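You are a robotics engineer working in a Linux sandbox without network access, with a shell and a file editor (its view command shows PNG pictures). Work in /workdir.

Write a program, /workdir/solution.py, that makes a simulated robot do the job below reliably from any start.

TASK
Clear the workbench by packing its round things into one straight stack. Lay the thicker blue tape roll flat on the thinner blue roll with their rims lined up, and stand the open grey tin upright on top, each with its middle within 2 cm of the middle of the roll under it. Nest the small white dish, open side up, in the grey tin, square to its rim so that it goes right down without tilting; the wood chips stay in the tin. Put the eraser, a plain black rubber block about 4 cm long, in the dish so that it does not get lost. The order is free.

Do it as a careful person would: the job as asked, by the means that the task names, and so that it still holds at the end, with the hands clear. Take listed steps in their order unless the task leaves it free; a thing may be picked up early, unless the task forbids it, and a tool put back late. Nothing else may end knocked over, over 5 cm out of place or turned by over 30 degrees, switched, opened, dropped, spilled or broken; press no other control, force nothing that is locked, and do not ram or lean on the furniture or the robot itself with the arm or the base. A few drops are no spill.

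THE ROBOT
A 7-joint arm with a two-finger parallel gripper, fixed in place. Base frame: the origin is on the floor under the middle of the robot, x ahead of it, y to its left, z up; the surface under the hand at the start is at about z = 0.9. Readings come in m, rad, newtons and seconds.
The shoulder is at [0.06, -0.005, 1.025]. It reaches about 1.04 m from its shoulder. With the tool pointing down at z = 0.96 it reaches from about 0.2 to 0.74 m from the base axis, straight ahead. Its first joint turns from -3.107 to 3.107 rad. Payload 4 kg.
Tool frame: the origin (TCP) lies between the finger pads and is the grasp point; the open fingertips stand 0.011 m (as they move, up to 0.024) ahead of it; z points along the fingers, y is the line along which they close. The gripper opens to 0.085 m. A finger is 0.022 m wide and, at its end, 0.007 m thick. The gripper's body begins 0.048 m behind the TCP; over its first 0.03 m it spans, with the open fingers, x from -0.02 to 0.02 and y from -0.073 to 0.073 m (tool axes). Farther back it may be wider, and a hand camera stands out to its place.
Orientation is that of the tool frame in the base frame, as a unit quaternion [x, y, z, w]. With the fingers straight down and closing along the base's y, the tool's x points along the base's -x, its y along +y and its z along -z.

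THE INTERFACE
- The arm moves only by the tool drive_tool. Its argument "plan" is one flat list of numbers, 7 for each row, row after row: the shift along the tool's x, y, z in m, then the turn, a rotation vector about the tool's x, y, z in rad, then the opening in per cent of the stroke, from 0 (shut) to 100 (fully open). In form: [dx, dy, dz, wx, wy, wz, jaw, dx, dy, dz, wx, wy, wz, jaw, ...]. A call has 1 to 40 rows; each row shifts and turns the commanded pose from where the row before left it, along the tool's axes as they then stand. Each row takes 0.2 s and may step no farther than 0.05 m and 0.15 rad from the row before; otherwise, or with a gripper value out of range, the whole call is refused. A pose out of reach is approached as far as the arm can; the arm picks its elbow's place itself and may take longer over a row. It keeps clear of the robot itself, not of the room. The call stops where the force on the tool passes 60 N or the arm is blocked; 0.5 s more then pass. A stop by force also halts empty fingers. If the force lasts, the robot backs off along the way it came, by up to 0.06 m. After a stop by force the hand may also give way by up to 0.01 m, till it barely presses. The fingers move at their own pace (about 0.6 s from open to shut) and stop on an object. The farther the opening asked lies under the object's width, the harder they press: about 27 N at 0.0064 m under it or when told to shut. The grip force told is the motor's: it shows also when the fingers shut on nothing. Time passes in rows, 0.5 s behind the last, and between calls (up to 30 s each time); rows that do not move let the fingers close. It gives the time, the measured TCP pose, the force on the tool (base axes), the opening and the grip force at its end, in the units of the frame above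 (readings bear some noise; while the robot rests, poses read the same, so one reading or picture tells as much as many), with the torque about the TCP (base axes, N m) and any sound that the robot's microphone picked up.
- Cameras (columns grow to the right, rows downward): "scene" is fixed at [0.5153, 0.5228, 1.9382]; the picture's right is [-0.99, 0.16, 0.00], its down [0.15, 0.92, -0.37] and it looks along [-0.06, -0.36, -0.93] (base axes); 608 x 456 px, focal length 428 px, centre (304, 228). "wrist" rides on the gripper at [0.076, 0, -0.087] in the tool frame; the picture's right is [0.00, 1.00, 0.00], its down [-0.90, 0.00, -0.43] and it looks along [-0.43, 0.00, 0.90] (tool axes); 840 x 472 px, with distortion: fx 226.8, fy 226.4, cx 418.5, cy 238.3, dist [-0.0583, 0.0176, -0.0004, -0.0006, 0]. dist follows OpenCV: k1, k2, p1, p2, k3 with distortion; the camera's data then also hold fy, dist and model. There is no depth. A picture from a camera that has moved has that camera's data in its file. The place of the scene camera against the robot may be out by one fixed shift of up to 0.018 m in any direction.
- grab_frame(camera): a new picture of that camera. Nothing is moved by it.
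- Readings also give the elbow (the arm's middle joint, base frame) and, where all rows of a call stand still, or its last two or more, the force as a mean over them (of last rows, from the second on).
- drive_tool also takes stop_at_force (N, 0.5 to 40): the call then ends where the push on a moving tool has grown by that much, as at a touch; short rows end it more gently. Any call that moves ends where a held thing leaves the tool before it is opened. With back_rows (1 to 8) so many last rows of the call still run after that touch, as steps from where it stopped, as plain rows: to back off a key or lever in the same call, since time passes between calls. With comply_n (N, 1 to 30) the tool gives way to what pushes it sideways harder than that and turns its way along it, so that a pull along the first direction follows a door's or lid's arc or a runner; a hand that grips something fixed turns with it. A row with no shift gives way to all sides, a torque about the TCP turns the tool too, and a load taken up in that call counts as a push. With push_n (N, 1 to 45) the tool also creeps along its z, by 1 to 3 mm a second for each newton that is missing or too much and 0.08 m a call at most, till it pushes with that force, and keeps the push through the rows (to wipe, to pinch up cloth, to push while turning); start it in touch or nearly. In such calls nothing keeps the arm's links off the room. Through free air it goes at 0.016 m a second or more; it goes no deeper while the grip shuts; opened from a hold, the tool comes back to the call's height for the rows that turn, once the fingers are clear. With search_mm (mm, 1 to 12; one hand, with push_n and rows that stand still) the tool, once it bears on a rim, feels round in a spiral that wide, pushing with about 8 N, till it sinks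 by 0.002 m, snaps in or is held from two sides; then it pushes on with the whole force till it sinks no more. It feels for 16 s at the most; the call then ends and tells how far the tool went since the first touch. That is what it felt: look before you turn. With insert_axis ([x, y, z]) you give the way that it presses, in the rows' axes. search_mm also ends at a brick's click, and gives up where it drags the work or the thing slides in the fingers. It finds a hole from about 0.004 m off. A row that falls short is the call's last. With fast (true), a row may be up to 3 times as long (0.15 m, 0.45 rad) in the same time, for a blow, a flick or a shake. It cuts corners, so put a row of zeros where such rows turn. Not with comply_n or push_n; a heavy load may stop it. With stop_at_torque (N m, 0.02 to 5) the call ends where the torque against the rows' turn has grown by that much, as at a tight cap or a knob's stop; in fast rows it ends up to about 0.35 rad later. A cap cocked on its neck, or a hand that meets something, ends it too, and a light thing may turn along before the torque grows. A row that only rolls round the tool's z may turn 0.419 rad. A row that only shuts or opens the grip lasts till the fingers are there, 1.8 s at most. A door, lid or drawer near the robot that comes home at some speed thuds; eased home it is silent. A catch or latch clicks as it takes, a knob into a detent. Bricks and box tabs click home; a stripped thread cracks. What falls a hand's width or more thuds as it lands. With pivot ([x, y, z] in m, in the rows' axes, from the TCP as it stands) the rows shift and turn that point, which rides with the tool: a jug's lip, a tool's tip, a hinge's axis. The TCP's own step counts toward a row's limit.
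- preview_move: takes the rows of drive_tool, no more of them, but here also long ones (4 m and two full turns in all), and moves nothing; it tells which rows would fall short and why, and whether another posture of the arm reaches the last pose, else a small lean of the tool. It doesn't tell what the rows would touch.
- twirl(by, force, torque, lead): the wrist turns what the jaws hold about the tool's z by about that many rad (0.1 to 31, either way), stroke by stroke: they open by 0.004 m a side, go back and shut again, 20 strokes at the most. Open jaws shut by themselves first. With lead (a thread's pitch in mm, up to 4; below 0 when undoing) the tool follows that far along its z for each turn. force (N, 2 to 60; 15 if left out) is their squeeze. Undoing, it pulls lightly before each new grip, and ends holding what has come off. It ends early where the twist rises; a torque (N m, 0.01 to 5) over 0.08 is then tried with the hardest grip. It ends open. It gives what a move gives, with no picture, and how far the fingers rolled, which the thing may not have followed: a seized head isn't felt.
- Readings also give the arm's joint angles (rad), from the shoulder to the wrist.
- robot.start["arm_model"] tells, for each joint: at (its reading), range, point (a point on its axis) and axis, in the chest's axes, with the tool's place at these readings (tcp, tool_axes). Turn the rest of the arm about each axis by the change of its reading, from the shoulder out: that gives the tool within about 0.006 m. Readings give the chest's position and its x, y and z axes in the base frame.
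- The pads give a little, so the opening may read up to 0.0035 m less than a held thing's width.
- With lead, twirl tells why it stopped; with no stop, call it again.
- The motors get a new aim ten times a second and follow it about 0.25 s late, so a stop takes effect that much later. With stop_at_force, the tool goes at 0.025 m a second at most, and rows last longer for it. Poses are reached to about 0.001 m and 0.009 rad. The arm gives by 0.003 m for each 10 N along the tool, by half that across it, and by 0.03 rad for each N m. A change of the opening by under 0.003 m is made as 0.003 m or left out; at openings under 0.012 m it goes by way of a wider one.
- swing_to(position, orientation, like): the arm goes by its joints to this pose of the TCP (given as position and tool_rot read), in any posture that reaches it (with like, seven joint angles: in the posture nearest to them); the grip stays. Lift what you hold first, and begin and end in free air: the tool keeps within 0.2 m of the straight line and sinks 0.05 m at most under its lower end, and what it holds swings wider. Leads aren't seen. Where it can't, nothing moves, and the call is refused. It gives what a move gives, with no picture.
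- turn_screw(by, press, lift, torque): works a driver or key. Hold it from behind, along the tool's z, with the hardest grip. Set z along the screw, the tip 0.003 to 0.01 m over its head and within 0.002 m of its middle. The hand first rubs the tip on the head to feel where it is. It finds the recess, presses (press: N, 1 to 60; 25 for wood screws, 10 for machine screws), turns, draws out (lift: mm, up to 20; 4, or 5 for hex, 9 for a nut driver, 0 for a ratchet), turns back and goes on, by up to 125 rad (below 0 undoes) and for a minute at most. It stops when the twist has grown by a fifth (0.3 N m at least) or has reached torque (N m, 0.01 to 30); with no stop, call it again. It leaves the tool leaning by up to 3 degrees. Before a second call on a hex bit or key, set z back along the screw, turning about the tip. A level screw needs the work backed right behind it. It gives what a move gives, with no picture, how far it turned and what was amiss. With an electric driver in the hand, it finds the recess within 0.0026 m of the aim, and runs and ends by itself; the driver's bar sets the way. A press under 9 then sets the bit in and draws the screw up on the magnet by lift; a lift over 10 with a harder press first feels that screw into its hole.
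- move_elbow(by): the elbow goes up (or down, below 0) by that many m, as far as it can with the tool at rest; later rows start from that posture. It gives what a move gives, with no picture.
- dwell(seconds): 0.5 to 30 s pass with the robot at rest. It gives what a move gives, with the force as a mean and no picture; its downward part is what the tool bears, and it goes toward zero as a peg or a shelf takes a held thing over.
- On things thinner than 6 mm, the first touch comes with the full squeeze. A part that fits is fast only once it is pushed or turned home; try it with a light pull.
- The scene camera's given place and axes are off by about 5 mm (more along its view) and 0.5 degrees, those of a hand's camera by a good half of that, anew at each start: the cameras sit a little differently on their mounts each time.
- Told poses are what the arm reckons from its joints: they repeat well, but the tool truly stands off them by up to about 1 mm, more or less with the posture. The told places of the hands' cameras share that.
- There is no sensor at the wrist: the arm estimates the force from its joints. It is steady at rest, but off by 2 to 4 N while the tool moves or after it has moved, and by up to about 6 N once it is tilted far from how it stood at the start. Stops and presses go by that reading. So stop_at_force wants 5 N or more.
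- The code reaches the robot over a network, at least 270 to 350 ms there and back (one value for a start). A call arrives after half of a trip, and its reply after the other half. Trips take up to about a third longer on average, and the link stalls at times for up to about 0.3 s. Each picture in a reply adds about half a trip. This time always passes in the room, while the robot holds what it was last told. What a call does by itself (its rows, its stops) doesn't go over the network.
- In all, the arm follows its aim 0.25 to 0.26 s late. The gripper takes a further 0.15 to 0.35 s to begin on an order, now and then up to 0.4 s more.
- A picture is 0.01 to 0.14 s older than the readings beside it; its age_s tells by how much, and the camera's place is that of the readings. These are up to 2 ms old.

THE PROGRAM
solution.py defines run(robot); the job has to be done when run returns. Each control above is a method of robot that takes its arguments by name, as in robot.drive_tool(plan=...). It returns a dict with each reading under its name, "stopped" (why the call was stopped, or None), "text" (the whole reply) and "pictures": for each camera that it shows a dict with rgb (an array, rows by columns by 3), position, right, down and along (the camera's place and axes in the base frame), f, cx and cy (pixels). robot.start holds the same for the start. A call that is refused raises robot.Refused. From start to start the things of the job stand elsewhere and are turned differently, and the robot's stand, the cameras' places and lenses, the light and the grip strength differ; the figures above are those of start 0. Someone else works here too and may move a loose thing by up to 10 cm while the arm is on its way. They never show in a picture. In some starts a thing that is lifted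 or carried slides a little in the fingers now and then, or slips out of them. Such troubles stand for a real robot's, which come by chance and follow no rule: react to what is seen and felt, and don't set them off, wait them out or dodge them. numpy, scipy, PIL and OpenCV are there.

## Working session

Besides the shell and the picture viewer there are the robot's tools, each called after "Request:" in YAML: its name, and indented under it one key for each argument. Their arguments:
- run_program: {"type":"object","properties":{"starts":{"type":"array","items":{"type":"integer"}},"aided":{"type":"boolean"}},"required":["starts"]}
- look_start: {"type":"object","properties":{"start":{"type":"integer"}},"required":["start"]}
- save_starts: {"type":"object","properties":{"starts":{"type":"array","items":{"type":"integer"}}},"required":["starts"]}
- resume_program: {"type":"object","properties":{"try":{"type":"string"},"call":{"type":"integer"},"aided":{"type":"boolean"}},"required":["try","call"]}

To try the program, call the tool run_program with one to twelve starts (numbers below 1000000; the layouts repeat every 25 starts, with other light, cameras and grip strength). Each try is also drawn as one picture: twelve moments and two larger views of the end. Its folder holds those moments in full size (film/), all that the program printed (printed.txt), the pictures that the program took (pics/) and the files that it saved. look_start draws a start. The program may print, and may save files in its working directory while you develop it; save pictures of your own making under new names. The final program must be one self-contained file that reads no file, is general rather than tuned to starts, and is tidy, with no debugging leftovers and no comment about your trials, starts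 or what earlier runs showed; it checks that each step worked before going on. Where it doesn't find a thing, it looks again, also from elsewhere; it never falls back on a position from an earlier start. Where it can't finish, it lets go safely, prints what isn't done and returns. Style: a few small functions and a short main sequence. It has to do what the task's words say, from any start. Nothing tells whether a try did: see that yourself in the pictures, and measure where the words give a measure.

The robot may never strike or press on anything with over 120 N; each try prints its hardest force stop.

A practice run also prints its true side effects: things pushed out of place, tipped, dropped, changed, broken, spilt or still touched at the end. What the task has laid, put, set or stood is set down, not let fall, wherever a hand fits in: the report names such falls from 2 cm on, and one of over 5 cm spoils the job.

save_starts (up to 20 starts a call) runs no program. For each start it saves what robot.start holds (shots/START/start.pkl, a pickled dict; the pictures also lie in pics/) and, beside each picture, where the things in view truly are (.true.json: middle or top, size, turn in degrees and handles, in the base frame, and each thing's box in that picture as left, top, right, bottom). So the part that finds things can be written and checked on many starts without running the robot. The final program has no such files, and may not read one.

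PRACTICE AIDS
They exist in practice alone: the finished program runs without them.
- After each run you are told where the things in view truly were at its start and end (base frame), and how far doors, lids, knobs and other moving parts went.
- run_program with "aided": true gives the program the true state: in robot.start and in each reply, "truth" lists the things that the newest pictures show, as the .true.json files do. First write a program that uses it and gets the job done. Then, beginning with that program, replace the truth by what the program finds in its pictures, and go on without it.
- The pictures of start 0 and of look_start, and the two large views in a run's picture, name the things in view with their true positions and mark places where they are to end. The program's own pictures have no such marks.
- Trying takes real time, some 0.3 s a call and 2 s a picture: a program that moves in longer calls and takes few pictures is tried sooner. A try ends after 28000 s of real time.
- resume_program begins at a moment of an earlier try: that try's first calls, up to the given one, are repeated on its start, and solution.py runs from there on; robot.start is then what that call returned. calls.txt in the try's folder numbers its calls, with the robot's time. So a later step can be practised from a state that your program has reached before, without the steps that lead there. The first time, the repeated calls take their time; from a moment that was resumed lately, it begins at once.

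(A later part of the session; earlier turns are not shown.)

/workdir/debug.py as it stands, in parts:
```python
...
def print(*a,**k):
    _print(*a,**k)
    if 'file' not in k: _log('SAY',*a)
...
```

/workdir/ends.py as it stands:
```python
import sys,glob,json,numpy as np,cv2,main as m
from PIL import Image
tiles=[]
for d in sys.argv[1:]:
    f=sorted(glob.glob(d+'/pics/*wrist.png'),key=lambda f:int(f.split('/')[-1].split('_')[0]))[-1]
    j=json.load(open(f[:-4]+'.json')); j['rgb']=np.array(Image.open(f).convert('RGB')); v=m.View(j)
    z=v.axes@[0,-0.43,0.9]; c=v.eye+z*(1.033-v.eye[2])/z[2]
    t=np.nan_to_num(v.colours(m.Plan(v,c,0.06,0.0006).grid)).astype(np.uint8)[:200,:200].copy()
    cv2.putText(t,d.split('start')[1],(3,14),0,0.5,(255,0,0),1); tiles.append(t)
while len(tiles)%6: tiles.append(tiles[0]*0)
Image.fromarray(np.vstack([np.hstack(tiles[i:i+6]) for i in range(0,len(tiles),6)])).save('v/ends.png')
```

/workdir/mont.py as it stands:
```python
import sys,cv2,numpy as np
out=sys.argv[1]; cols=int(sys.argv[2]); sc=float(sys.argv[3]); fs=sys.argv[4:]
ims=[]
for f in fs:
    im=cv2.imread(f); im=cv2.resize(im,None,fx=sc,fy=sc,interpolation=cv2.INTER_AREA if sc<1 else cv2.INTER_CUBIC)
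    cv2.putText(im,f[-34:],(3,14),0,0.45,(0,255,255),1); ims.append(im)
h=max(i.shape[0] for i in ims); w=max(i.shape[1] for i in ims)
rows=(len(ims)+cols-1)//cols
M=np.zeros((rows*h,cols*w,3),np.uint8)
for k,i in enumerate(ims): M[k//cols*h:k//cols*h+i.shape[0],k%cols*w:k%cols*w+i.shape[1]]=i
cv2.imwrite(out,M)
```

```bash
cd /workdir && for d in runs/026* runs/028* runs/03[0-9]* runs/04[0-9]* runs/05*; do [ -f $d/log.txt ] && echo $(basename $d | sed 's/_start/:/') $(grep RESULT $d/log.txt | sed 's/.*dish/dish/; s/eraser.*//; s/dish//; s/\. */ /g'); done | paste - - - - | head -40; ls; diff <(sed -n '/def press_rim/,/^def upright/p' main_v4.py) <(sed -n '/def press_rim/,/^def upright/p' main_v3.py 2>/dev/null)
```

```text
026:112 [ 1 0 11 ] t2	026:113 [ 0 0 11 ] t0	026:114 [ 1 0 13 ] t2	026:115 [ 0 0 15 ] t1
026:116 [ 0 0 12 ] t1	026:117 [ 1 0 14 ] t2	026:118 [ 1 -1 12 ] t1	026:119 [ 0 0 11 ] t1
026:120 [ 0 -1 15 ] t1	026:121 [ 0 0 14 ] t1	026:122 [ 0 0 11 ] t1	026:123 [ 0 1 11 ] t1
028:124 [-140 208 -12 ] t0	028:125 [ 1 0 16 ] t1	028:126 [ 0 0 11 ] t1	028:127 [-1 1 11 ] t2
028:128 [ 0 0 16 ] t0	028:129 [ 0 1 11 ] t4	028:130 [-1 -1 15 ] t2	028:131 [ 0 0 15 ] t2
028:132 [ 0 0 15 ] t0	028:133 [ 0 0 15 ] t1	028:136 [ 0 1 12 ] t1	028:137 [-1 1 10 ] t1
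030:138 [-248 98 0 ] t73	030:139 [ 0 -1 12 ] t4	030:140 [ 1 -1 12 ] t2	030:141 [ 0 0 11 ] t1
030:142 [ 0 0 11 ] t1	030:143 [ 0 1 11 ] t2	030:145 [ 0 -1 12 ] t2	030:161 [ 0 0 12 ] t2
031:0	031:1	031:2	031:3
031:4	031:5	032:1	032:12
032:5	032:7	033:138 [-238 51 -12 ] t0	034:100 [-82 -51 0 ] t75
035:100 [-82 -51 0 ] t75	036:100 [-1 -1 16 ] t2	037:100 [ 0 -1 15 ] t3	038:138 [ 1 0 12 ] t1
039:0 [ 0 1 16 ] t1	039:13 [ 0 0 12 ] t0	039:14 [ 0 0 12 ] t0	039:2 [ 1 0 11 ] t2
039:4 [ 0 0 12 ] t1	039:7 [ 0 1 15 ] t1	042:512 [-1 1 10 ] t3	042:590 [ 0 0 12 ] t0
042:642 [ 0 0 12 ] t1	042:694 [ 0 -1 11 ] t3	042:746 [-1 0 15 ] t2	042:798 [ 0 0 16 ] t2
043:798 [ 0 -2 16 ] t4	044:746 [ 0 0 12 ] t0	045:798 [ 0 1 11 ] t2	046:746 [-1 0 10 ] t4
048:1082 [ 0 1 16 ] t3	048:1163 [ 0 1 11 ] t2	048:1272 [ 0 0 12 ] t0	048:590 [ 0 0 12 ] t1
049:1082 [ 1 -2 10 ] t7	050:1082 [-109 -312 -85 ] t0	050:1163 [-271 -110 -85 ] t0	050:590 [-166 -5 -73 ] t0
050:824 [-242 -193 -85 ] t0	051:1082 [ 0 1 16 ] t1	051:1163 [ 1 0 11 ] t2	051:590 [ 0 0 12 ] t2
051:824 [ 1 0 16 ] t1	052:1082 [ 4 -2 15 ] t15	052:772 [ 0 0 15 ] t1	053:1163 [ 0 0 11 ] t2
053:226 [ 0 0 12 ] t1	053:252 [ 0 0 13 ] t1	053:278 [-1 0 15 ] t1	053:304 [ 1 -1 11 ] t2
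053:330 [ 1 2 11 ] t6	053:590 [ 1 2 10 ] t5	053:824 [40 -3 -6 ] t78	
aided.py
base_exp.py
brief.sh
debug.py
debug5.py
det.py
dishrep.py
ds.py
dv.py
ends.py
ev.py
ev10.py
ev11.py
ev12.py
ev13.py
ev2.py
ev3.py
ev4.py
ev5.py
ev6.py
ev7.py
ev8.py
ev9.py
evrep.py
exp.py
exp5.py
exp6.py
exp7.py
exp8.py
main.py
main5.py
main_v1.py
main_v2.py
main_v3.py
main_v4.py
main_v5a.py
main_v5b.py
mont.py
pics
press.py
runs
shim.py
shots
show.sh
solution.py
start0
summ.sh
t1.py
t2.py
t3.py
tab.py
tip.py
tip2.py
v
vis.py
z1.py
z2.py
```

```bash
cd /workdir && python3 -c "
from PIL import Image
im=Image.open('start0/pics/000_scene.png'); print(im.size)
im.resize((im.width*2,im.height*2),Image.LANCZOS).save('v/s0.png')"; ls start0/pics shots | head -20
```

```text
(608, 456)
shots:
0
1
10
11
12
13
14
15
16
17
18
19
2
20
21
22
23
24
25
```

View /workdir/v/s0.png

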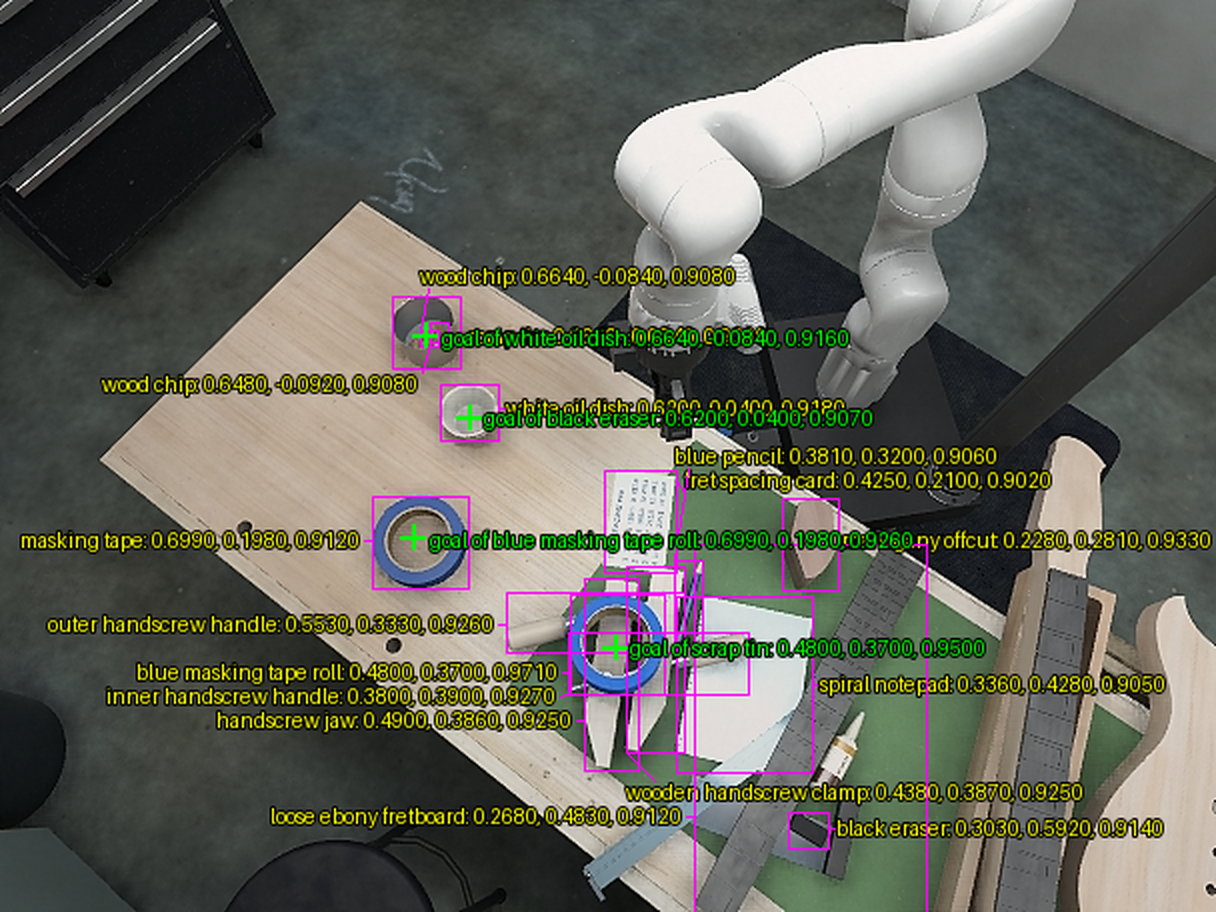

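```bash
cd /workdir && cp main.py main_v5.py && cp main.py solution.py && python3 -m pyflakes solution.py 2>&1 | head; awk 'length>110' solution.py; grep -nE "truth|open\(|debug|_log" solution.py; wc -l solution.py
```

```text
python3.13: No module named pyflakes
710 solution.py
```

Request:
run_program:
  starts: [2000,2027,2054,2081,2108,2135,2162,2189,2216,2243,2270,2297]

```text
start 2000: the program ran to its end; ended at 213 s after 120 calls; force stops 0; side effects: none; picture: runs/054_start2000/film.png
truly, at the start (base frame, m): blue masking tape roll middle [0.48, 0.37, 0.971], turned -45.0 degrees; masking tape middle [0.699, 0.198, 0.912], turned 42.0 degrees; scrap tin middle [0.664, -0.084, 0.93], turned -63.0 degrees; white oil dish middle [0.62, 0.041, 0.918], turned 40.0 degrees; black eraser middle [0.303, 0.592, 0.914], turned -39.0 degrees; fret spacing card middle [0.425, 0.211, 0.902], turned -107.0 degrees; mahogany offcut middle [0.228, 0.282, 0.933], turned -90.0 degrees; blue pencil middle [0.381, 0.32, 0.906], turned -117.0 degrees; wooden handscrew clamp middle [0.438, 0.387, 0.925], turned -108.0 degrees; inner handscrew handle middle [0.38, 0.39, 0.927], turned to -0.0 degrees (shut 0.0, open 360.0); outer handscrew handle middle [0.553, 0.333, 0.926], turned to -0.0 degrees (shut 0.0, open 360.0); wood chip middle [0.648, -0.092, 0.908], turned -63.0 degrees; handscrew jaw middle [0.49, 0.386, 0.925], turned to -0.0 degrees (shut -12.0, open 38.0); wood chip middle [0.664, -0.084, 0.908], turned -59.0 degrees
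truly, at the end (base frame, m): blue masking tape roll middle [0.702, 0.199, 0.949], turned -67.0 degrees; masking tape middle [0.699, 0.198, 0.912], turned 42.0 degrees; scrap tin middle [0.703, 0.193, 1.003], turned -37.0 degrees; white oil dish middle [0.703, 0.194, 1.019], turned 54.0 degrees; black eraser middle [0.702, 0.196, 1.01], turned -160.0 degrees; wood chip middle [0.692, 0.179, 0.982], turned -37.0 degrees; fret spacing card middle [0.425, 0.211, 0.902], turned -107.0 degrees; outer handscrew handle middle [0.553, 0.333, 0.926], turned to -0.0 degrees (shut 0.0, open 360.0); blue pencil middle [0.381, 0.32, 0.906], turned -117.0 degrees; wooden handscrew clamp middle [0.438, 0.387, 0.925], turned -108.0 degrees; handscrew jaw middle [0.49, 0.386, 0.925], turned to -0.0 degrees (shut -12.0, open 38.0); inner handscrew handle middle [0.38, 0.39, 0.927], turned to 0.0 degrees (shut 0.0, open 360.0); mahogany offcut middle [0.228, 0.282, 0.933], turned -90.0 degrees; spiral notepad middle [0.336, 0.429, 0.905], turned -111.0 degrees
truly, parts that move: inner handscrew handle turns from 0 (shut) to 360 (open) degrees: -0 at the start, -0 to -0 on the way, 0 at the end; outer handscrew handle turns from 0 (shut) to 360 (open) degrees: -0 at the start, -0 to -0 on the way, -0 at the end; handscrew jaw turns from -12 (shut) to 38 (open) degrees: -0 at the start, -0 to -0 on the way, -0 at the end
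Done.

start 2027: the program ran to its end; ended at 213 s after 118 calls; force stops 0; side effects: none; picture: runs/054_start2027/film.png
truly, at the start (base frame, m): blue masking tape roll middle [0.48, 0.37, 0.971], turned -45.0 degrees; masking tape middle [0.718, 0.227, 0.912], turned -136.0 degrees; scrap tin middle [0.574, -0.102, 0.93], turned 104.0 degrees; white oil dish middle [0.527, 0.05, 0.918], turned 23.0 degrees; black eraser middle [0.303, 0.592, 0.914], turned -39.0 degrees; mahogany offcut middle [0.228, 0.282, 0.933], turned -90.0 degrees; inner handscrew handle middle [0.38, 0.39, 0.927], turned to -0.0 degrees (shut 0.0, open 360.0); blue pencil middle [0.381, 0.32, 0.906], turned -117.0 degrees; spiral notepad middle [0.336, 0.429, 0.905], turned -111.0 degrees; wooden handscrew clamp middle [0.438, 0.387, 0.925], turned -108.0 degrees; fret spacing card middle [0.425, 0.211, 0.902], turned -107.0 degrees; loose ebony fretboard middle [0.268, 0.483, 0.912], turned -132.0 degrees; green bench mat middle [0.247, 0.483, 0.901], turned -45.0 degrees; handscrew jaw middle [0.49, 0.386, 0.925], turned to -0.0 degrees (shut -12.0, open 38.0); small glue bottle middle [0.246, 0.52, 0.911], turned -133.0 degrees; guitar neck middle [0.04, 0.516, 0.976], turned 63.0 degrees
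truly, at the end (base frame, m): blue masking tape roll middle [0.719, 0.23, 0.949], turned -64.0 degrees; masking tape middle [0.718, 0.227, 0.912], turned -136.0 degrees; scrap tin middle [0.721, 0.224, 1.003], turned 139.0 degrees; white oil dish middle [0.722, 0.223, 1.019], turned 48.0 degrees; black eraser middle [0.721, 0.223, 1.01], turned -147.0 degrees; fret spacing card middle [0.425, 0.211, 0.902], turned -107.0 degrees; outer handscrew handle middle [0.553, 0.333, 0.926], turned to -0.0 degrees (shut 0.0, open 360.0); blue pencil middle [0.381, 0.32, 0.906], turned -117.0 degrees; wooden handscrew clamp middle [0.438, 0.387, 0.925], turned -108.0 degrees; handscrew jaw middle [0.49, 0.386, 0.925], turned to -0.0 degrees (shut -12.0, open 38.0); inner handscrew handle middle [0.38, 0.39, 0.927], turned to 0.0 degrees (shut 0.0, open 360.0); mahogany offcut middle [0.228, 0.282, 0.933], turned -90.0 degrees; spiral notepad middle [0.336, 0.429, 0.905], turned -111.0 degrees
truly, parts that move: inner handscrew handle turns from 0 (shut) to 360 (open) degrees: -0 at the start, -0 to -0 on the way, 0 at the end; handscrew jaw turns from -12 (shut) to 38 (open) degrees: -0 at the start, -0 to -0 on the way, -0 at the end; outer handscrew handle turns from 0 (shut) to 360 (open) degrees: -0 at the start, -0 to -0 on the way, -0 at the end
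Done.

start 2054: the program ran to its end; ended at 225 s after 122 calls; force stops 0; side effects: none; picture: runs/054_start2054/film.png
truly, at the start (base frame, m): blue masking tape roll middle [0.445, 0.405, 0.971], turned -45.0 degrees; masking tape middle [0.601, 0.194, 0.912], turned -148.0 degrees; scrap tin middle [0.696, -0.1, 0.93], turned -147.0 degrees; white oil dish middle [0.52, 0.06, 0.918], turned 101.0 degrees; black eraser middle [0.268, 0.627, 0.914], turned -39.0 degrees; fret spacing card middle [0.389, 0.246, 0.902], turned -107.0 degrees; blue pencil middle [0.346, 0.356, 0.906], turned -117.0 degrees; outer handscrew handle middle [0.518, 0.369, 0.926], turned to -0.0 degrees (shut 0.0, open 360.0); wooden handscrew clamp middle [0.402, 0.422, 0.925], turned -108.0 degrees; inner handscrew handle middle [0.345, 0.425, 0.927], turned to -0.0 degrees (shut 0.0, open 360.0); handscrew jaw middle [0.455, 0.421, 0.925], turned to -0.0 degrees (shut -12.0, open 38.0); mahogany offcut middle [0.193, 0.317, 0.933], turned -90.0 degrees; spiral notepad middle [0.301, 0.464, 0.905], turned -111.0 degrees; loose ebony fretboard middle [0.233, 0.518, 0.912], turned -132.0 degrees; green bench mat middle [0.212, 0.519, 0.901], turned -45.0 degrees
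truly, at the end (base frame, m): blue masking tape roll middle [0.599, 0.194, 0.949], turned -66.0 degrees; masking tape middle [0.601, 0.194, 0.912], turned -148.0 degrees; scrap tin middle [0.601, 0.19, 1.003], turned -118.0 degrees; white oil dish middle [0.6, 0.191, 1.013], turned 114.0 degrees; black eraser middle [0.598, 0.192, 1.005], turned -159.0 degrees; fret spacing card middle [0.389, 0.246, 0.902], turned -107.0 degrees; outer handscrew handle middle [0.518, 0.369, 0.926], turned to -0.0 degrees (shut 0.0, open 360.0); blue pencil middle [0.346, 0.356, 0.906], turned -117.0 degrees; handscrew jaw middle [0.455, 0.421, 0.925], turned to -0.0 degrees (shut -12.0, open 38.0); wooden handscrew clamp middle [0.402, 0.422, 0.925], turned -108.0 degrees; inner handscrew handle middle [0.345, 0.425, 0.927], turned to -0.0 degrees (shut 0.0, open 360.0); mahogany offcut middle [0.193, 0.317, 0.933], turned -90.0 degrees
truly, parts that move: outer handscrew handle turns from 0 (shut) to 360 (open) degrees: -0 at the start, -0 to -0 on the way, -0 at the end; inner handscrew handle turns from 0 (shut) to 360 (open) degrees: -0 at the start, -0 to -0 on the way, -0 at the end; handscrew jaw turns from -12 (shut) to 38 (open) degrees: -0 at the start, -0 to -0 on the way, -0 at the end
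Done.

start 2081: the program ran to its end; ended at 225 s after 118 calls; force stops 0; side effects: none; picture: runs/054_start2081/film.png
truly, at the start (base frame, m): blue masking tape roll middle [0.516, 0.405, 0.971], turned -45.0 degrees; masking tape middle [0.758, 0.34, 0.912], turned -92.0 degrees; scrap tin middle [0.711, -0.157, 0.93], turned -58.0 degrees; white oil dish middle [0.568, 0.05, 0.918], turned 104.0 degrees; black eraser middle [0.338, 0.627, 0.914], turned -39.0 degrees; fret spacing card middle [0.46, 0.246, 0.902], turned -107.0 degrees; mahogany offcut middle [0.263, 0.317, 0.933], turned -90.0 degrees; blue pencil middle [0.416, 0.356, 0.906], turned -117.0 degrees; inner handscrew handle middle [0.416, 0.425, 0.927], turned to -0.0 degrees (shut 0.0, open 360.0); wooden handscrew clamp middle [0.473, 0.422, 0.925], turned -108.0 degrees
truly, at the end (base frame, m): blue masking tape roll middle [0.758, 0.339, 0.949], turned -53.0 degrees; masking tape middle [0.758, 0.34, 0.912], turned -92.0 degrees; scrap tin middle [0.76, 0.332, 1.003], turned -19.0 degrees; white oil dish middle [0.759, 0.332, 1.015], turned 135.0 degrees; black eraser middle [0.76, 0.334, 1.006], turned -144.0 degrees; fret spacing card middle [0.46, 0.246, 0.902], turned -107.0 degrees; blue pencil middle [0.416, 0.356, 0.906], turned -117.0 degrees; outer handscrew handle middle [0.588, 0.369, 0.926], turned to -0.0 degrees (shut 0.0, open 360.0); wooden handscrew clamp middle [0.473, 0.422, 0.925], turned -108.0 degrees; mahogany offcut middle [0.263, 0.317, 0.933], turned -90.0 degrees; inner handscrew handle middle [0.416, 0.425, 0.927], turned to 0.0 degrees (shut 0.0, open 360.0); handscrew jaw middle [0.525, 0.421, 0.925], turned to -0.0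 degrees (shut -12.0, open 38.0); spiral notepad middle [0.371, 0.464, 0.905], turned -111.0 degrees
truly, parts that move: inner handscrew handle turns from 0 (shut) to 360 (open) degrees: -0 at the start, -0 to -0 on the way, 0 at the end; outer handscrew handle turns from 0 (shut) to 360 (open) degrees: -0 at the start, -0 to -0 on the way, -0 at the end; handscrew jaw turns from -12 (shut) to 38 (open) degrees: -0 at the start, -0 to -0 on the way, -0 at the end
Setback: stopped in row 2: the held thing left the tool; the commanded pose is now the measured one
Done.

start 2108: the program ran to its end; ended at 235 s after 122 calls; force stops 0; side effects: none; picture: runs/054_start2108/film.png
truly, at the start (base frame, m): blue masking tape roll middle [0.48, 0.37, 0.971], turned -45.0 degrees; masking tape middle [0.793, 0.195, 0.912], turned 116.0 degrees; scrap tin middle [0.653, -0.103, 0.93], turned 107.0 degrees; white oil dish middle [0.503, -0.016, 0.918], turned -85.0 degrees; black eraser middle [0.303, 0.592, 0.914], turned -39.0 degrees; mahogany offcut middle [0.228, 0.281, 0.933], turned -90.0 degrees; inner handscrew handle middle [0.38, 0.39, 0.927], turned to -0.0 degrees (shut 0.0, open 360.0); blue pencil middle [0.381, 0.32, 0.906], turned -117.0 degrees; spiral notepad middle [0.336, 0.428, 0.905], turned -111.0 degrees; fret spacing card middle [0.425, 0.21, 0.902], turned -107.0 degrees; wooden handscrew clamp middle [0.438, 0.387, 0.925], turned -108.0 degrees; loose ebony fretboard middle [0.268, 0.483, 0.912], turned -132.0 degrees; green bench mat middle [0.247, 0.483, 0.901], turned -45.0 degrees; handscrew jaw middle [0.49, 0.386, 0.925], turned to -0.0 degrees (shut -12.0, open 38.0); small glue bottle middle [0.246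, 0.52, 0.911], turned -133.0 degrees; outer handscrew handle middle [0.553, 0.333, 0.926], turned to -0.0 degrees (shut 0.0, open 360.0)
truly, at the end (base frame, m): blue masking tape roll middle [0.794, 0.195, 0.949], turned -65.0 degrees; masking tape middle [0.793, 0.195, 0.912], turned 116.0 degrees; scrap tin middle [0.795, 0.188, 1.003], turned 131.0 degrees; white oil dish middle [0.796, 0.188, 1.018], turned -69.0 degrees; black eraser middle [0.795, 0.186, 1.009], turned -166.0 degrees; fret spacing card middle [0.425, 0.21, 0.902], turned -107.0 degrees; outer handscrew handle middle [0.553, 0.333, 0.926], turned to -0.0 degrees (shut 0.0, open 360.0); blue pencil middle [0.381, 0.32, 0.906], turned -117.0 degrees; wooden handscrew clamp middle [0.438, 0.387, 0.925], turned -108.0 degrees; handscrew jaw middle [0.49, 0.386, 0.925], turned to -0.0 degrees (shut -12.0, open 38.0); inner handscrew handle middle [0.381, 0.39, 0.927], turned to 0.0 degrees (shut 0.0, open 360.0); mahogany offcut middle [0.228, 0.281, 0.933], turned -90.0 degrees
truly, parts that move: inner handscrew handle turns from 0 (shut) to 360 (open) degrees: -0 at the start, -0 to -0 on the way, 0 at the end; handscrew jaw turns from -12 (shut) to 38 (open) degrees: -0 at the start, -0 to -0 on the way, -0 at the end; outer handscrew handle turns from 0 (shut) to 360 (open) degrees: -0 at the start, -0 to -0 on the way, -0 at the end
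Done.

start 2135: the program ran to its end; ended at 214 s after 120 calls; force stops 0; side effects: none; picture: runs/054_start2135/film.png
truly, at the start (base frame, m): blue masking tape roll middle [0.445, 0.405, 0.971], turned -45.0 degrees; masking tape middle [0.648, 0.205, 0.912], turned 134.0 degrees; scrap tin middle [0.718, 0.083, 0.93], turned 180.0 degrees; white oil dish middle [0.496, 0.038, 0.918], turned 32.0 degrees; black eraser middle [0.268, 0.627, 0.914], turned -39.0 degrees; fret spacing card middle [0.389, 0.246, 0.902], turned -107.0 degrees; mahogany offcut middle [0.193, 0.317, 0.933], turned -90.0 degrees; blue pencil middle [0.346, 0.356, 0.906], turned -117.0 degrees; outer handscrew handle middle [0.518, 0.369, 0.926], turned to -0.0 degrees (shut 0.0, open 360.0); wooden handscrew clamp middle [0.402, 0.422, 0.925], turned -108.0 degrees; wood chip middle [0.718, 0.065, 0.908], turned -172.0 degrees; wood chip middle [0.718, 0.083, 0.908], turned -176.0 degrees; wood chip middle [0.718, 0.101, 0.908], turned 180.0 degrees; inner handscrew handle middle [0.345, 0.425, 0.927], turned to -0.0 degrees (shut 0.0, open 360.0); handscrew jaw middle [0.455, 0.421, 0.925], turned to -0.0 degrees (shut -12.0, open 38.0); blue bar clamp middle [0.425, -0.014, 0.734], turned -45.0 degrees
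truly, at the end (base frame, m): blue masking tape roll middle [0.648, 0.204, 0.949], turned -66.0 degrees; masking tape middle [0.648, 0.205, 0.912], turned 134.0 degrees; scrap tin middle [0.65, 0.199, 1.003], turned -168.0 degrees; white oil dish middle [0.65, 0.199, 1.015], turned 38.0 degrees; black eraser middle [0.649, 0.2, 1.006], turned -169.0 degrees; fret spacing card middle [0.389, 0.246, 0.902], turned -107.0 degrees; outer handscrew handle middle [0.518, 0.369, 0.926], turned to 0.0 degrees (shut 0.0, open 360.0); blue pencil middle [0.346, 0.356, 0.906], turned -117.0 degrees; handscrew jaw middle [0.455, 0.421, 0.925], turned to 0.0 degrees (shut -12.0, open 38.0); wooden handscrew clamp middle [0.402, 0.422, 0.925], turned -108.0 degrees; inner handscrew handle middle [0.345, 0.425, 0.927], turned to -0.0 degrees (shut 0.0, open 360.0); mahogany offcut middle [0.193, 0.317, 0.933], turned -90.0 degrees
truly, parts that move: outer handscrew handle turns from 0 (shut) to 360 (open) degrees: -0 at the start, -0 to -0 on the way, 0 at the end; inner handscrew handle turns from 0 (shut) to 360 (open) degrees: -0 at the start, -0 to -0 on the way, -0 at the end; handscrew jaw turns from -12 (shut) to 38 (open) degrees: -0 at the start, -0 to -0 on the way, 0 at the end; blue bar clamp pad slides from 0 (shut) to 25 (open) mm: -0 at the start, -0 to -0 on the way, -0 at the end
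Done.

start 2162: the program ran to its end; ended at 231 s after 120 calls; force stops 0; side effects: none; picture: runs/054_start2162/film.png
truly, at the start (base frame, m): blue masking tape roll middle [0.48, 0.441, 0.971], turned -45.0 degrees; masking tape middle [0.822, 0.263, 0.912], turned -4.0 degrees; scrap tin middle [0.736, -0.029, 0.93], turned -153.0 degrees; white oil dish middle [0.704, 0.169, 0.918], turned -84.0 degrees; black eraser middle [0.303, 0.663, 0.914], turned -39.0 degrees; fret spacing card middle [0.425, 0.281, 0.902], turned -107.0 degrees; mahogany offcut middle [0.228, 0.352, 0.933], turned -90.0 degrees; blue pencil middle [0.381, 0.391, 0.906], turned -117.0 degrees; wooden handscrew clamp middle [0.438, 0.458, 0.925], turned -108.0 degrees; inner handscrew handle middle [0.38, 0.461, 0.927], turned to -0.0 degrees (shut 0.0, open 360.0); outer handscrew handle middle [0.553, 0.404, 0.926], turned to -0.0 degrees (shut 0.0, open 360.0); handscrew jaw middle [0.49, 0.456, 0.925], turned to -0.0 degrees (shut -12.0, open 38.0); spiral notepad middle [0.336, 0.499, 0.905], turned -111.0 degrees; loose ebony fretboard middle [0.268, 0.554, 0.912], turned -132.0 degrees; green bench mat middle [0.247, 0.554, 0.901], turned -45.0 degrees
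truly, at the end (base frame, m): blue masking tape roll middle [0.822, 0.266, 0.949], turned -68.0 degrees; masking tape middle [0.822, 0.263, 0.912], turned -4.0 degrees; scrap tin middle [0.822, 0.262, 1.003], turned -134.0 degrees; white oil dish middle [0.821, 0.263, 1.014], turned -82.0 degrees; black eraser middle [0.82, 0.264, 1.005], turned -164.0 degrees; fret spacing card middle [0.425, 0.281, 0.902], turned -107.0 degrees; outer handscrew handle middle [0.553, 0.404, 0.926], turned to -0.0 degrees (shut 0.0, open 360.0); blue pencil middle [0.381, 0.391, 0.906], turned -117.0 degrees; wooden handscrew clamp middle [0.438, 0.458, 0.925], turned -108.0 degrees; handscrew jaw middle [0.49, 0.456, 0.925], turned to -0.0 degrees (shut -12.0, open 38.0); mahogany offcut middle [0.228, 0.352, 0.933], turned -90.0 degrees; inner handscrew handle middle [0.38, 0.461, 0.927], turned to 0.0 degrees (shut 0.0, open 360.0)
truly, parts that move: inner handscrew handle turns from 0 (shut) to 360 (open) degrees: -0 at the start, -0 to -0 on the way, 0 at the end; outer handscrew handle turns from 0 (shut) to 360 (open) degrees: -0 at the start, -0 to -0 on the way, -0 at the end; handscrew jaw turns from -12 (shut) to 38 (open) degrees: -0 at the start, -0 to -0 on the way, -0 at the end; blue bar clamp jaw slides from 0 (shut) to 420 (open) mm: 0 at the start, 0 to 0 on the way, 0 at the end; blue bar clamp handle turns from 0 (shut) to 360 (open) degrees: -0 at the start, -0 to -0 on the way, -0 at the end; grey bar clamp handle turns from 0 (shut) to 360 (open) degrees: 0 at the start, 0 to 0 on the way, 0 at the end; grey bar clamp jaw slides from 0 (shut) to 420 (open) mm: 0 at the start, 0 to 0 on the way, 0 at the end
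Done.

start 2189: the program ran to its end; ended at 245 s after 133 calls; force stops 0; side effects: none; picture: runs/054_start2189/film.png
truly, at the start (base frame, m): blue masking tape roll middle [0.48, 0.37, 0.971], turned -45.0 degrees; masking tape middle [0.782, 0.077, 0.912], turned 38.0 degrees; scrap tin middle [0.657, -0.111, 0.93], turned -121.0 degrees; white oil dish middle [0.521, 0.05, 0.918], turned -170.0 degrees; black eraser middle [0.303, 0.592, 0.914], turned -39.0 degrees; blue pencil middle [0.381, 0.32, 0.906], turned -117.0 degrees; inner handscrew handle middle [0.38, 0.39, 0.927], turned to -0.0 degrees (shut 0.0, open 360.0); fret spacing card middle [0.425, 0.211, 0.902], turned -107.0 degrees; mahogany offcut middle [0.228, 0.282, 0.933], turned -90.0 degrees; wooden handscrew clamp middle [0.438, 0.387, 0.925], turned -108.0 degrees; handscrew jaw middle [0.49, 0.386, 0.925], turned to -0.0 degrees (shut -12.0, open 38.0); outer handscrew handle middle [0.553, 0.333, 0.926], turned to -0.0 degrees (shut 0.0, open 360.0); spiral notepad middle [0.336, 0.429, 0.905], turned -111.0 degrees; loose ebony fretboard middle [0.268, 0.483, 0.912], turned -132.0 degrees; green bench mat middle [0.247, 0.483, 0.901], turned -45.0 degrees; small glue bottle middle [0.246, 0.52, 0.911], turned -133.0 degrees
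truly, at the end (base frame, m): blue masking tape roll middle [0.782, 0.077, 0.949], turned -75.0 degrees; masking tape middle [0.782, 0.077, 0.912], turned 38.0 degrees; scrap tin middle [0.782, 0.071, 1.003], turned -104.0 degrees; white oil dish middle [0.783, 0.071, 1.014], turned 179.0 degrees; black eraser middle [0.781, 0.071, 1.006], turned 177.0 degrees; fret spacing card middle [0.425, 0.211, 0.902], turned -107.0 degrees; outer handscrew handle middle [0.553, 0.333, 0.926], turned to 0.0 degrees (shut 0.0, open 360.0); blue pencil middle [0.381, 0.32, 0.906], turned -117.0 degrees; handscrew jaw middle [0.49, 0.386, 0.925], turned to 0.0 degrees (shut -12.0, open 38.0); wooden handscrew clamp middle [0.438, 0.387, 0.925], turned -108.0 degrees; mahogany offcut middle [0.228, 0.282, 0.933], turned -90.0 degrees
truly, parts that move: inner handscrew handle turns from 0 (shut) to 360 (open) degrees: -0 at the start, -0 to -0 on the way, -0 at the end; handscrew jaw turns from -12 (shut) to 38 (open) degrees: -0 at the start, -0 to -0 on the way, 0 at the end; outer handscrew handle turns from 0 (shut) to 360 (open) degrees: -0 at the start, -0 to -0 on the way, 0 at the end
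Done.

start 2216: the program ran to its end; ended at 222 s after 120 calls; force stops 0; side effects: none; picture: runs/054_start2216/film.png
truly, at the start (base frame, m): blue masking tape roll middle [0.48, 0.37, 0.971], turned -45.0 degrees; masking tape middle [0.73, 0.263, 0.912], turned -58.0 degrees; scrap tin middle [0.749, 0.011, 0.93], turned 78.0 degrees; white oil dish middle [0.651, 0.1, 0.918], turned 156.0 degrees; black eraser middle [0.303, 0.592, 0.914], turned -39.0 degrees; fret spacing card middle [0.425, 0.211, 0.902], turned -107.0 degrees; mahogany offcut middle [0.228, 0.282, 0.933], turned -90.0 degrees; blue pencil middle [0.381, 0.32, 0.906], turned -117.0 degrees; wood chip middle [0.731, 0.015, 0.908], turned 86.0 degrees; blue bar clamp middle [0.46, -0.049, 0.734], turned -45.0 degrees; outer handscrew handle middle [0.553, 0.333, 0.926], turned to -0.0 degrees (shut 0.0, open 360.0); blue bar clamp pad middle [0.521, -0.11, 0.747], slid to -0.0 (shut 0.0, open 0.025); wood chip middle [0.749, 0.011, 0.908], turned 82.0 degrees; wooden handscrew clamp middle [0.438, 0.387, 0.925], turned -108.0 degrees
truly, at the end (base frame, m): blue masking tape roll middle [0.732, 0.265, 0.949], turned -61.0 degrees; masking tape middle [0.73, 0.263, 0.912], turned -58.0 degrees; scrap tin middle [0.734, 0.261, 1.003], turned 99.0 degrees; white oil dish middle [0.734, 0.261, 1.015], turned 176.0 degrees; black eraser middle [0.733, 0.262, 1.006], turned -149.0 degrees; fret spacing card middle [0.425, 0.211, 0.902], turned -107.0 degrees; outer handscrew handle middle [0.553, 0.333, 0.926], turned to 0.0 degrees (shut 0.0, open 360.0); blue pencil middle [0.381, 0.32, 0.906], turned -117.0 degrees; wooden handscrew clamp middle [0.438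, 0.387, 0.925], turned -108.0 degrees; handscrew jaw middle [0.49, 0.386, 0.925], turned to 0.0 degrees (shut -12.0, open 38.0); inner handscrew handle middle [0.38, 0.39, 0.927], turned to -0.0 degrees (shut 0.0, open 360.0); mahogany offcut middle [0.228, 0.282, 0.933], turned -90.0 degrees; spiral notepad middle [0.336, 0.429, 0.905], turned -111.0 degrees
truly, parts that move: outer handscrew handle turns from 0 (shut) to 360 (open) degrees: -0 at the start, -0 to -0 on the way, 0 at the end; blue bar clamp pad slides from 0 (shut) to 25 (open) mm: -0 at the start, -0 to -0 on the way, -0 at the end; handscrew jaw turns from -12 (shut) to 38 (open) degrees: -0 at the start, -0 to -0 on the way, 0 at the end; inner handscrew handle turns from 0 (shut) to 360 (open) degrees: -0 at the start, -0 to -0 on the way, -0 at the end
Done.

start 2243: the program ran to its end; ended at 229 s after 119 calls; force stops 0; side effects: none; picture: runs/054_start2243/film.png
truly, at the start (base frame, m): blue masking tape roll middle [0.601, 0.222, 0.971], turned -90.0 degrees; masking tape middle [0.729, -0.201, 0.912], turned -83.0 degrees; scrap tin middle [0.586, -0.229, 0.93], turned 159.0 degrees; white oil dish middle [0.374, -0.031, 0.918], turned 109.0 degrees; black eraser middle [0.633, 0.504, 0.914], turned -84.0 degrees; mahogany offcut middle [0.36, 0.338, 0.933], turned -135.0 degrees; inner handscrew handle middle [0.545, 0.307, 0.927], turned to -0.0 degrees (shut 0.0, open 360.0); blue pencil middle [0.496, 0.257, 0.906], turned -162.0 degrees; spiral notepad middle [0.541, 0.365, 0.905], turned -156.0 degrees; loose ebony fretboard middle [0.531, 0.452, 0.912], turned -177.0 degrees; wooden handscrew clamp middle [0.583, 0.264, 0.925], turned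 -153.0 degrees; fret spacing card middle [0.449, 0.148, 0.902], turned -152.0 degrees; green bench mat middle [0.517, 0.467, 0.901], turned -90.0 degrees; small glue bottle middle [0.542, 0.493, 0.911], turned -178.0 degrees; handscrew jaw middle [0.619, 0.226, 0.925], turned to -0.0 degrees (shut -12.0, open 38.0); guitar neck middle [0.394, 0.636, 0.976], turned 18.0 degrees
truly, at the end (base frame, m): blue masking tape roll middle [0.731, -0.202, 0.949], turned -125.0 degrees; masking tape middle [0.729, -0.201, 0.912], turned -83.0 degrees; scrap tin middle [0.728, -0.207, 1.003], turned 168.0 degrees; white oil dish middle [0.729, -0.208, 1.014], turned 91.0 degrees; black eraser middle [0.728, -0.207, 1.006], turned 156.0 degrees; fret spacing card middle [0.449, 0.148, 0.902], turned -152.0 degrees; outer handscrew handle middle [0.627, 0.144, 0.926], turned to -0.0 degrees (shut 0.0, open 360.0)
truly, parts that move: inner handscrew handle turns from 0 (shut) to 360 (open) degrees: -0 at the start, -0 to -0 on the way, 0 at the end; handscrew jaw turns from -12 (shut) to 38 (open) degrees: -0 at the start, -0 to -0 on the way, -0 at the end; outer handscrew handle turns from 0 (shut) to 360 (open) degrees: -0 at the start, -0 to -0 on the way, -0 at the end
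Done.

start 2270: the program ran to its end; ended at 237 s after 124 calls; force stops 0; side effects: none; picture: runs/054_start2270/film.png
truly, at the start (base frame, m): blue masking tape roll middle [0.48, 0.37, 0.971], turned -45.0 degrees; masking tape middle [0.733, 0.008, 0.912], turned 14.0 degrees; scrap tin middle [0.62, -0.115, 0.93], turned -43.0 degrees; white oil dish middle [0.588, 0.14, 0.918], turned -126.0 degrees; black eraser middle [0.303, 0.592, 0.914], turned -39.0 degrees; fret spacing card middle [0.425, 0.211, 0.902], turned -107.0 degrees; wood chip middle [0.608, -0.128, 0.908], turned -43.0 degrees; wood chip middle [0.62, -0.115, 0.908], turned -39.0 degrees; wood chip middle [0.632, -0.102, 0.908], turned -35.0 degrees; mahogany offcut middle [0.228, 0.282, 0.933], turned -90.0 degrees; blue pencil middle [0.381, 0.32, 0.906], turned -117.0 degrees; blue bar clamp middle [0.46, -0.049, 0.734], turned -45.0 degrees; blue bar clamp pad middle [0.521, -0.11, 0.747], slid to -0.0 (shut 0.0, open 0.025); outer handscrew handle middle [0.553, 0.333, 0.926], turned to -0.0 degrees (shut 0.0, open 360.0)
truly, at the end (base frame, m): blue masking tape roll middle [0.735, 0.009, 0.949], turned -82.0 degrees; masking tape middle [0.733, 0.008, 0.912], turned 14.0 degrees; scrap tin middle [0.735, 0.003, 1.003], turned -27.0 degrees; white oil dish middle [0.735, 0.002, 1.015], turned -130.0 degrees; black eraser middle [0.735, 0.003, 1.006], turned -169.0 degrees; fret spacing card middle [0.425, 0.211, 0.902], turned -107.0 degrees; outer handscrew handle middle [0.553, 0.333, 0.926], turned to 0.0 degrees (shut 0.0, open 360.0)
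truly, parts that move: blue bar clamp pad slides from 0 (shut) to 25 (open) mm: -0 at the start, -0 to -0 on the way, -0 at the end; outer handscrew handle turns from 0 (shut) to 360 (open) degrees: -0 at the start, -0 to -0 on the way, 0 at the end; blue bar clamp handle turns from 0 (shut) to 360 (open) degrees: -0 at the start, -0 to -0 on the way, -0 at the end; blue bar clamp jaw slides from 0 (shut) to 420 (open) mm: 0 at the start, 0 to 0 on the way, 0 at the end; handscrew jaw turns from -12 (shut) to 38 (open) degrees: -0 at the start, -0 to -0 on the way, 0 at the end; inner handscrew handle turns from 0 (shut) to 360 (open) degrees: -0 at the start, -0 to -0 on the way, -0 at the end
Done.

start 2297: the program ran to its end; ended at 266 s after 135 calls; force stops 0; side effects: none; picture: runs/054_start2297/film.png
truly, at the start (base frame, m): blue masking tape roll middle [0.516, 0.405, 0.971], turned -45.0 degrees; masking tape middle [0.788, 0.274, 0.912], turned -49.0 degrees; scrap tin middle [0.781, 0.0, 0.93], turned 95.0 degrees; white oil dish middle [0.571, 0.096, 0.918], turned 76.0 degrees; black eraser middle [0.338, 0.627, 0.914], turned -39.0 degrees; fret spacing card middle [0.46, 0.246, 0.902], turned -107.0 degrees; mahogany offcut middle [0.263, 0.317, 0.933], turned -90.0 degrees; blue pencil middle [0.416, 0.356, 0.906], turned -117.0 degrees
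truly, at the end (base frame, m): blue masking tape roll middle [0.794, 0.275, 0.949], turned -69.0 degrees; masking tape middle [0.788, 0.274, 0.912], turned -49.0 degrees; scrap tin middle [0.794, 0.269, 1.003], turned 122.0 degrees; white oil dish middle [0.794, 0.269, 1.014], turned 97.0 degrees; black eraser middle [0.795, 0.267, 1.006], turned -148.0 degrees; fret spacing card middle [0.46, 0.246, 0.902], turned -107.0 degrees; outer handscrew handle middle [0.588, 0.369, 0.926], turned to -0.0 degrees (shut 0.0, open 360.0); blue pencil middle [0.416, 0.356, 0.906], turned -117.0 degrees; mahogany offcut middle [0.263, 0.317, 0.933], turned -90.0 degrees; wooden handscrew clamp middle [0.473, 0.422, 0.925], turned -108.0 degrees; handscrew jaw middle [0.525, 0.421, 0.925], turned to -0.0 degrees (shut -12.0, open 38.0); inner handscrew handle middle [0.416, 0.425, 0.927], turned to 0.0 degrees (shut 0.0, open 360.0); spiral notepad middle [0.371, 0.464, 0.905], turned -111.0 degrees
truly, parts that move: outer handscrew handle turns from 0 (shut) to 360 (open) degrees: -0 at the start, -0 to -0 on the way, -0 at the end; handscrew jaw turns from -12 (shut) to 38 (open) degrees: -0 at the start, -0 to -0 on the way, -0 at the end; inner handscrew handle turns from 0 (shut) to 360 (open) degrees: -0 at the start, -0 to -0 on the way, 0 at the end; blue bar clamp pad slides from 0 (shut) to 25 (open) mm: -0 at the start, -0 to -0 on the way, -0 at the end; blue bar clamp jaw slides from 0 (shut) to 420 (open) mm: 0 at the start, 0 to 0 on the way, 0 at the end; blue bar clamp handle turns from 0 (shut) to 360 (open) degrees: -0 at the start, -0 to -0 on the way, -0 at the end
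Setback: the views of the thick roll do not agree
Done.
```

```bash
cd /workdir && python3 ends.py runs/054* && cat runs/054_start2081/calls.txt | sed -n 1,200p | cut -c1-170 | grep -n -i -B4 -A8 "left the tool" | head -40
```

```text
(no output)
```

View /workdir/v/ends.png

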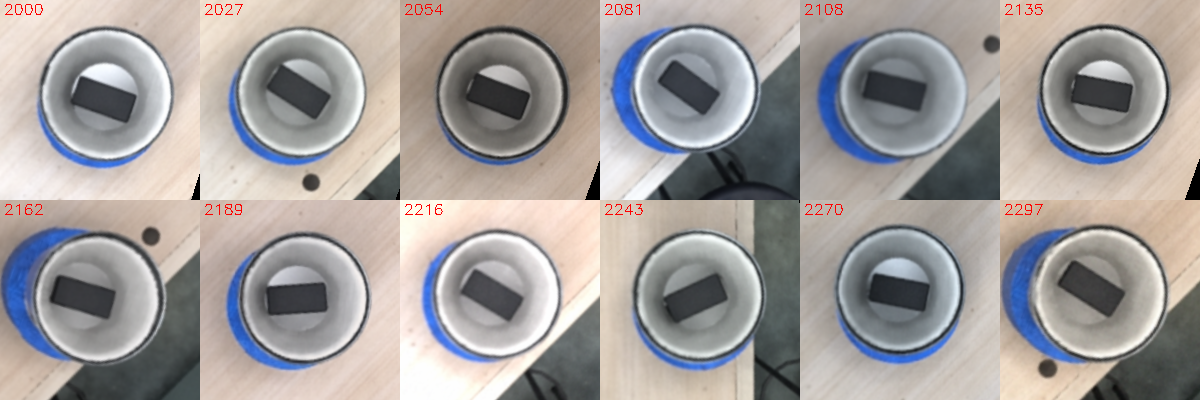

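```bash
cd /workdir && head -c 600 runs/054_start2081/calls.txt; echo; awk '{print}' runs/054_start2081/calls.txt | cut -c1-110 | sed -n 70,125p; echo; ls runs/054_start2297/pics | head -30; sed -n 1,32p runs/054_start2297/calls.txt | cut -c1-110
```

```text
1 0.2 s grab_frame
2 8.4 s swing_to
3 8.8 s grab_frame
4 14.3 s drive_tool
5 14.7 s grab_frame
6 16.0 s drive_tool
7 16.4 s grab_frame
8 19.0 s drive_tool
9 19.4 s grab_frame
10 20.7 s drive_tool
11 21.0 s grab_frame
12 24.7 s drive_tool
13 25.0 s grab_frame
14 28.5 s drive_tool
15 28.8 s grab_frame
16 32.3 s drive_tool
17 32.6 s grab_frame
18 36.4 s drive_tool
19 36.8 s grab_frame
20 37.3 s grab_frame
21 40.6 s drive_tool
22 40.9 s grab_frame
23 44.0 s drive_tool
24 44.3 s grab_frame
25 46.4 s drive_tool
26 46.8 s grab_frame
27 48.7 s drive_tool
28 51.2 s drive_tool
29 53.4 s drive_tool
30 55
70 134.1 s drive_tool
71 135.8 s drive_tool
72 137.6 s drive_tool
73 138.9 s drive_tool
74 139.3 s grab_frame
75 140.5 s drive_tool
76 140.9 s grab_frame
77 142.6 s drive_tool
78 147.6 s drive_tool
79 149.9 s drive_tool
80 151.3 s drive_tool
81 152.8 s drive_tool
82 154.6 s drive_tool
83 156.6 s drive_tool
84 157.0 s grab_frame
85 158.7 s drive_tool
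86 161.9 s drive_tool
87 164.8 s drive_tool
88 166.2 s drive_tool
89 167.9 s drive_tool
90 169.1 s drive_tool
91 171.2 s drive_tool
92 171.5 s grab_frame
93 174.5 s drive_tool
94 177.6 s drive_tool
95 181.5 s drive_tool
96 182.9 s drive_tool
97 184.6 s drive_tool
98 186.8 s drive_tool
99 188.9 s swing_to
100 191.6 s drive_tool
101 191.9 s grab_frame
102 193.9 s drive_tool
103 198.4 s drive_tool
104 200.6 s drive_tool
105 202.1 s drive_tool
106 203.5 s drive_tool
107 205.2 s drive_tool
108 208.4 s drive_tool
109 208.8 s grab_frame
110 210.7 s drive_tool
111 212.2 s drive_tool
112 215.1 s drive_tool
113 216.5 s drive_tool
114 218.2 s drive_tool
115 219.8 s drive_tool
116 222.0 s drive_tool
117 222.3 s grab_frame
118 224.9 s drive_tool

000_scene.json
000_scene.png
000_wrist.json
000_wrist.png
001_scene.json
001_scene.png
004_scene.json
004_scene.png
007_wrist.json
007_wrist.png
009_wrist.json
009_wrist.png
012_wrist.json
012_wrist.png
014_wrist.json
014_wrist.png
017_wrist.json
017_wrist.png
019_wrist.json
019_wrist.png
023_scene.json
023_scene.png
026_wrist.json
026_wrist.png
028_wrist.json
028_wrist.png
031_wrist.json
031_wrist.png
033_wrist.json
033_wrist.png
1 0.2 s grab_frame
2 7.9 s swing_to
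3 8.2 s grab_frame
4 14.7 s drive_tool
5 15.0 s grab_frame
6 17.3 s drive_tool
7 17.6 s grab_frame
8 21.4 s drive_tool
9 21.8 s grab_frame
10 25.2 s drive_tool
11 25.6 s grab_frame
12 29.1 s drive_tool
13 29.4 s grab_frame
14 33.0 s drive_tool
15 33.3 s grab_frame
16 36.5 s drive_tool
17 38.3 s swing_to
18 38.6 s grab_frame
19 44.5 s drive_tool
20 44.8 s grab_frame
21 49.1 s drive_tool
22 49.5 s grab_frame
23 53.0 s drive_tool
24 53.4 s grab_frame
25 56.8 s drive_tool
26 57.2 s grab_frame
27 60.8 s drive_tool
28 61.1 s grab_frame
29 64.2 s drive_tool
30 64.6 s grab_frame
31 67.3 s drive_tool
32 67.6 s grab_frame
```

View /workdir/runs/054_start2081/film.png

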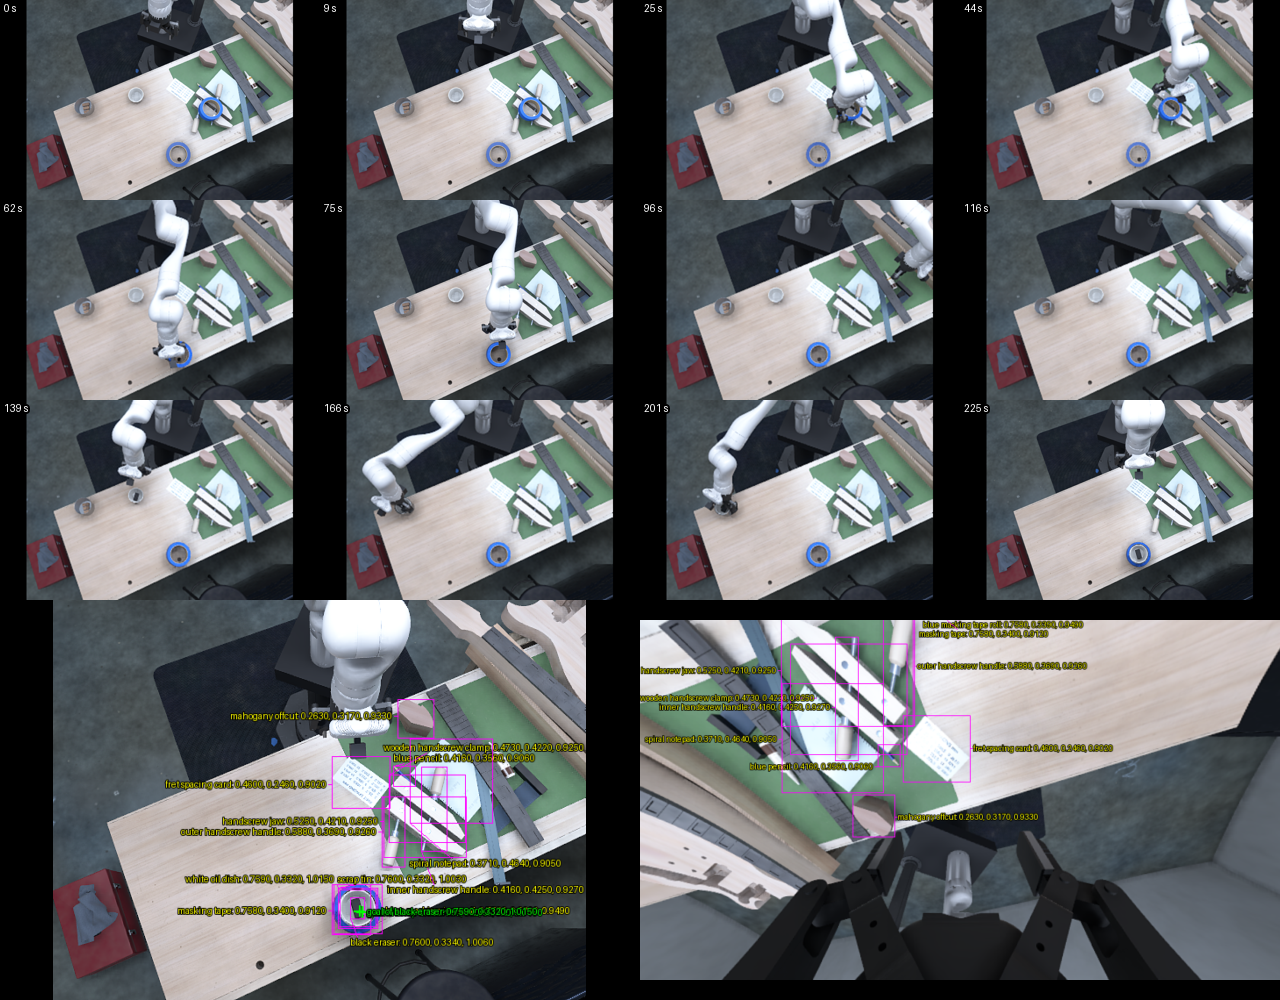

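```bash
cd /workdir && python3 mont.py v/m.png 3 0.5 runs/054_start2297/pics/00{7,9}_wrist.png runs/054_start2297/pics/01{2,4,7,9}_wrist.png runs/054_start2297/pics/02{6,8}_wrist.png runs/054_start2297/pics/004_scene.png
```

```text
(no output)
```

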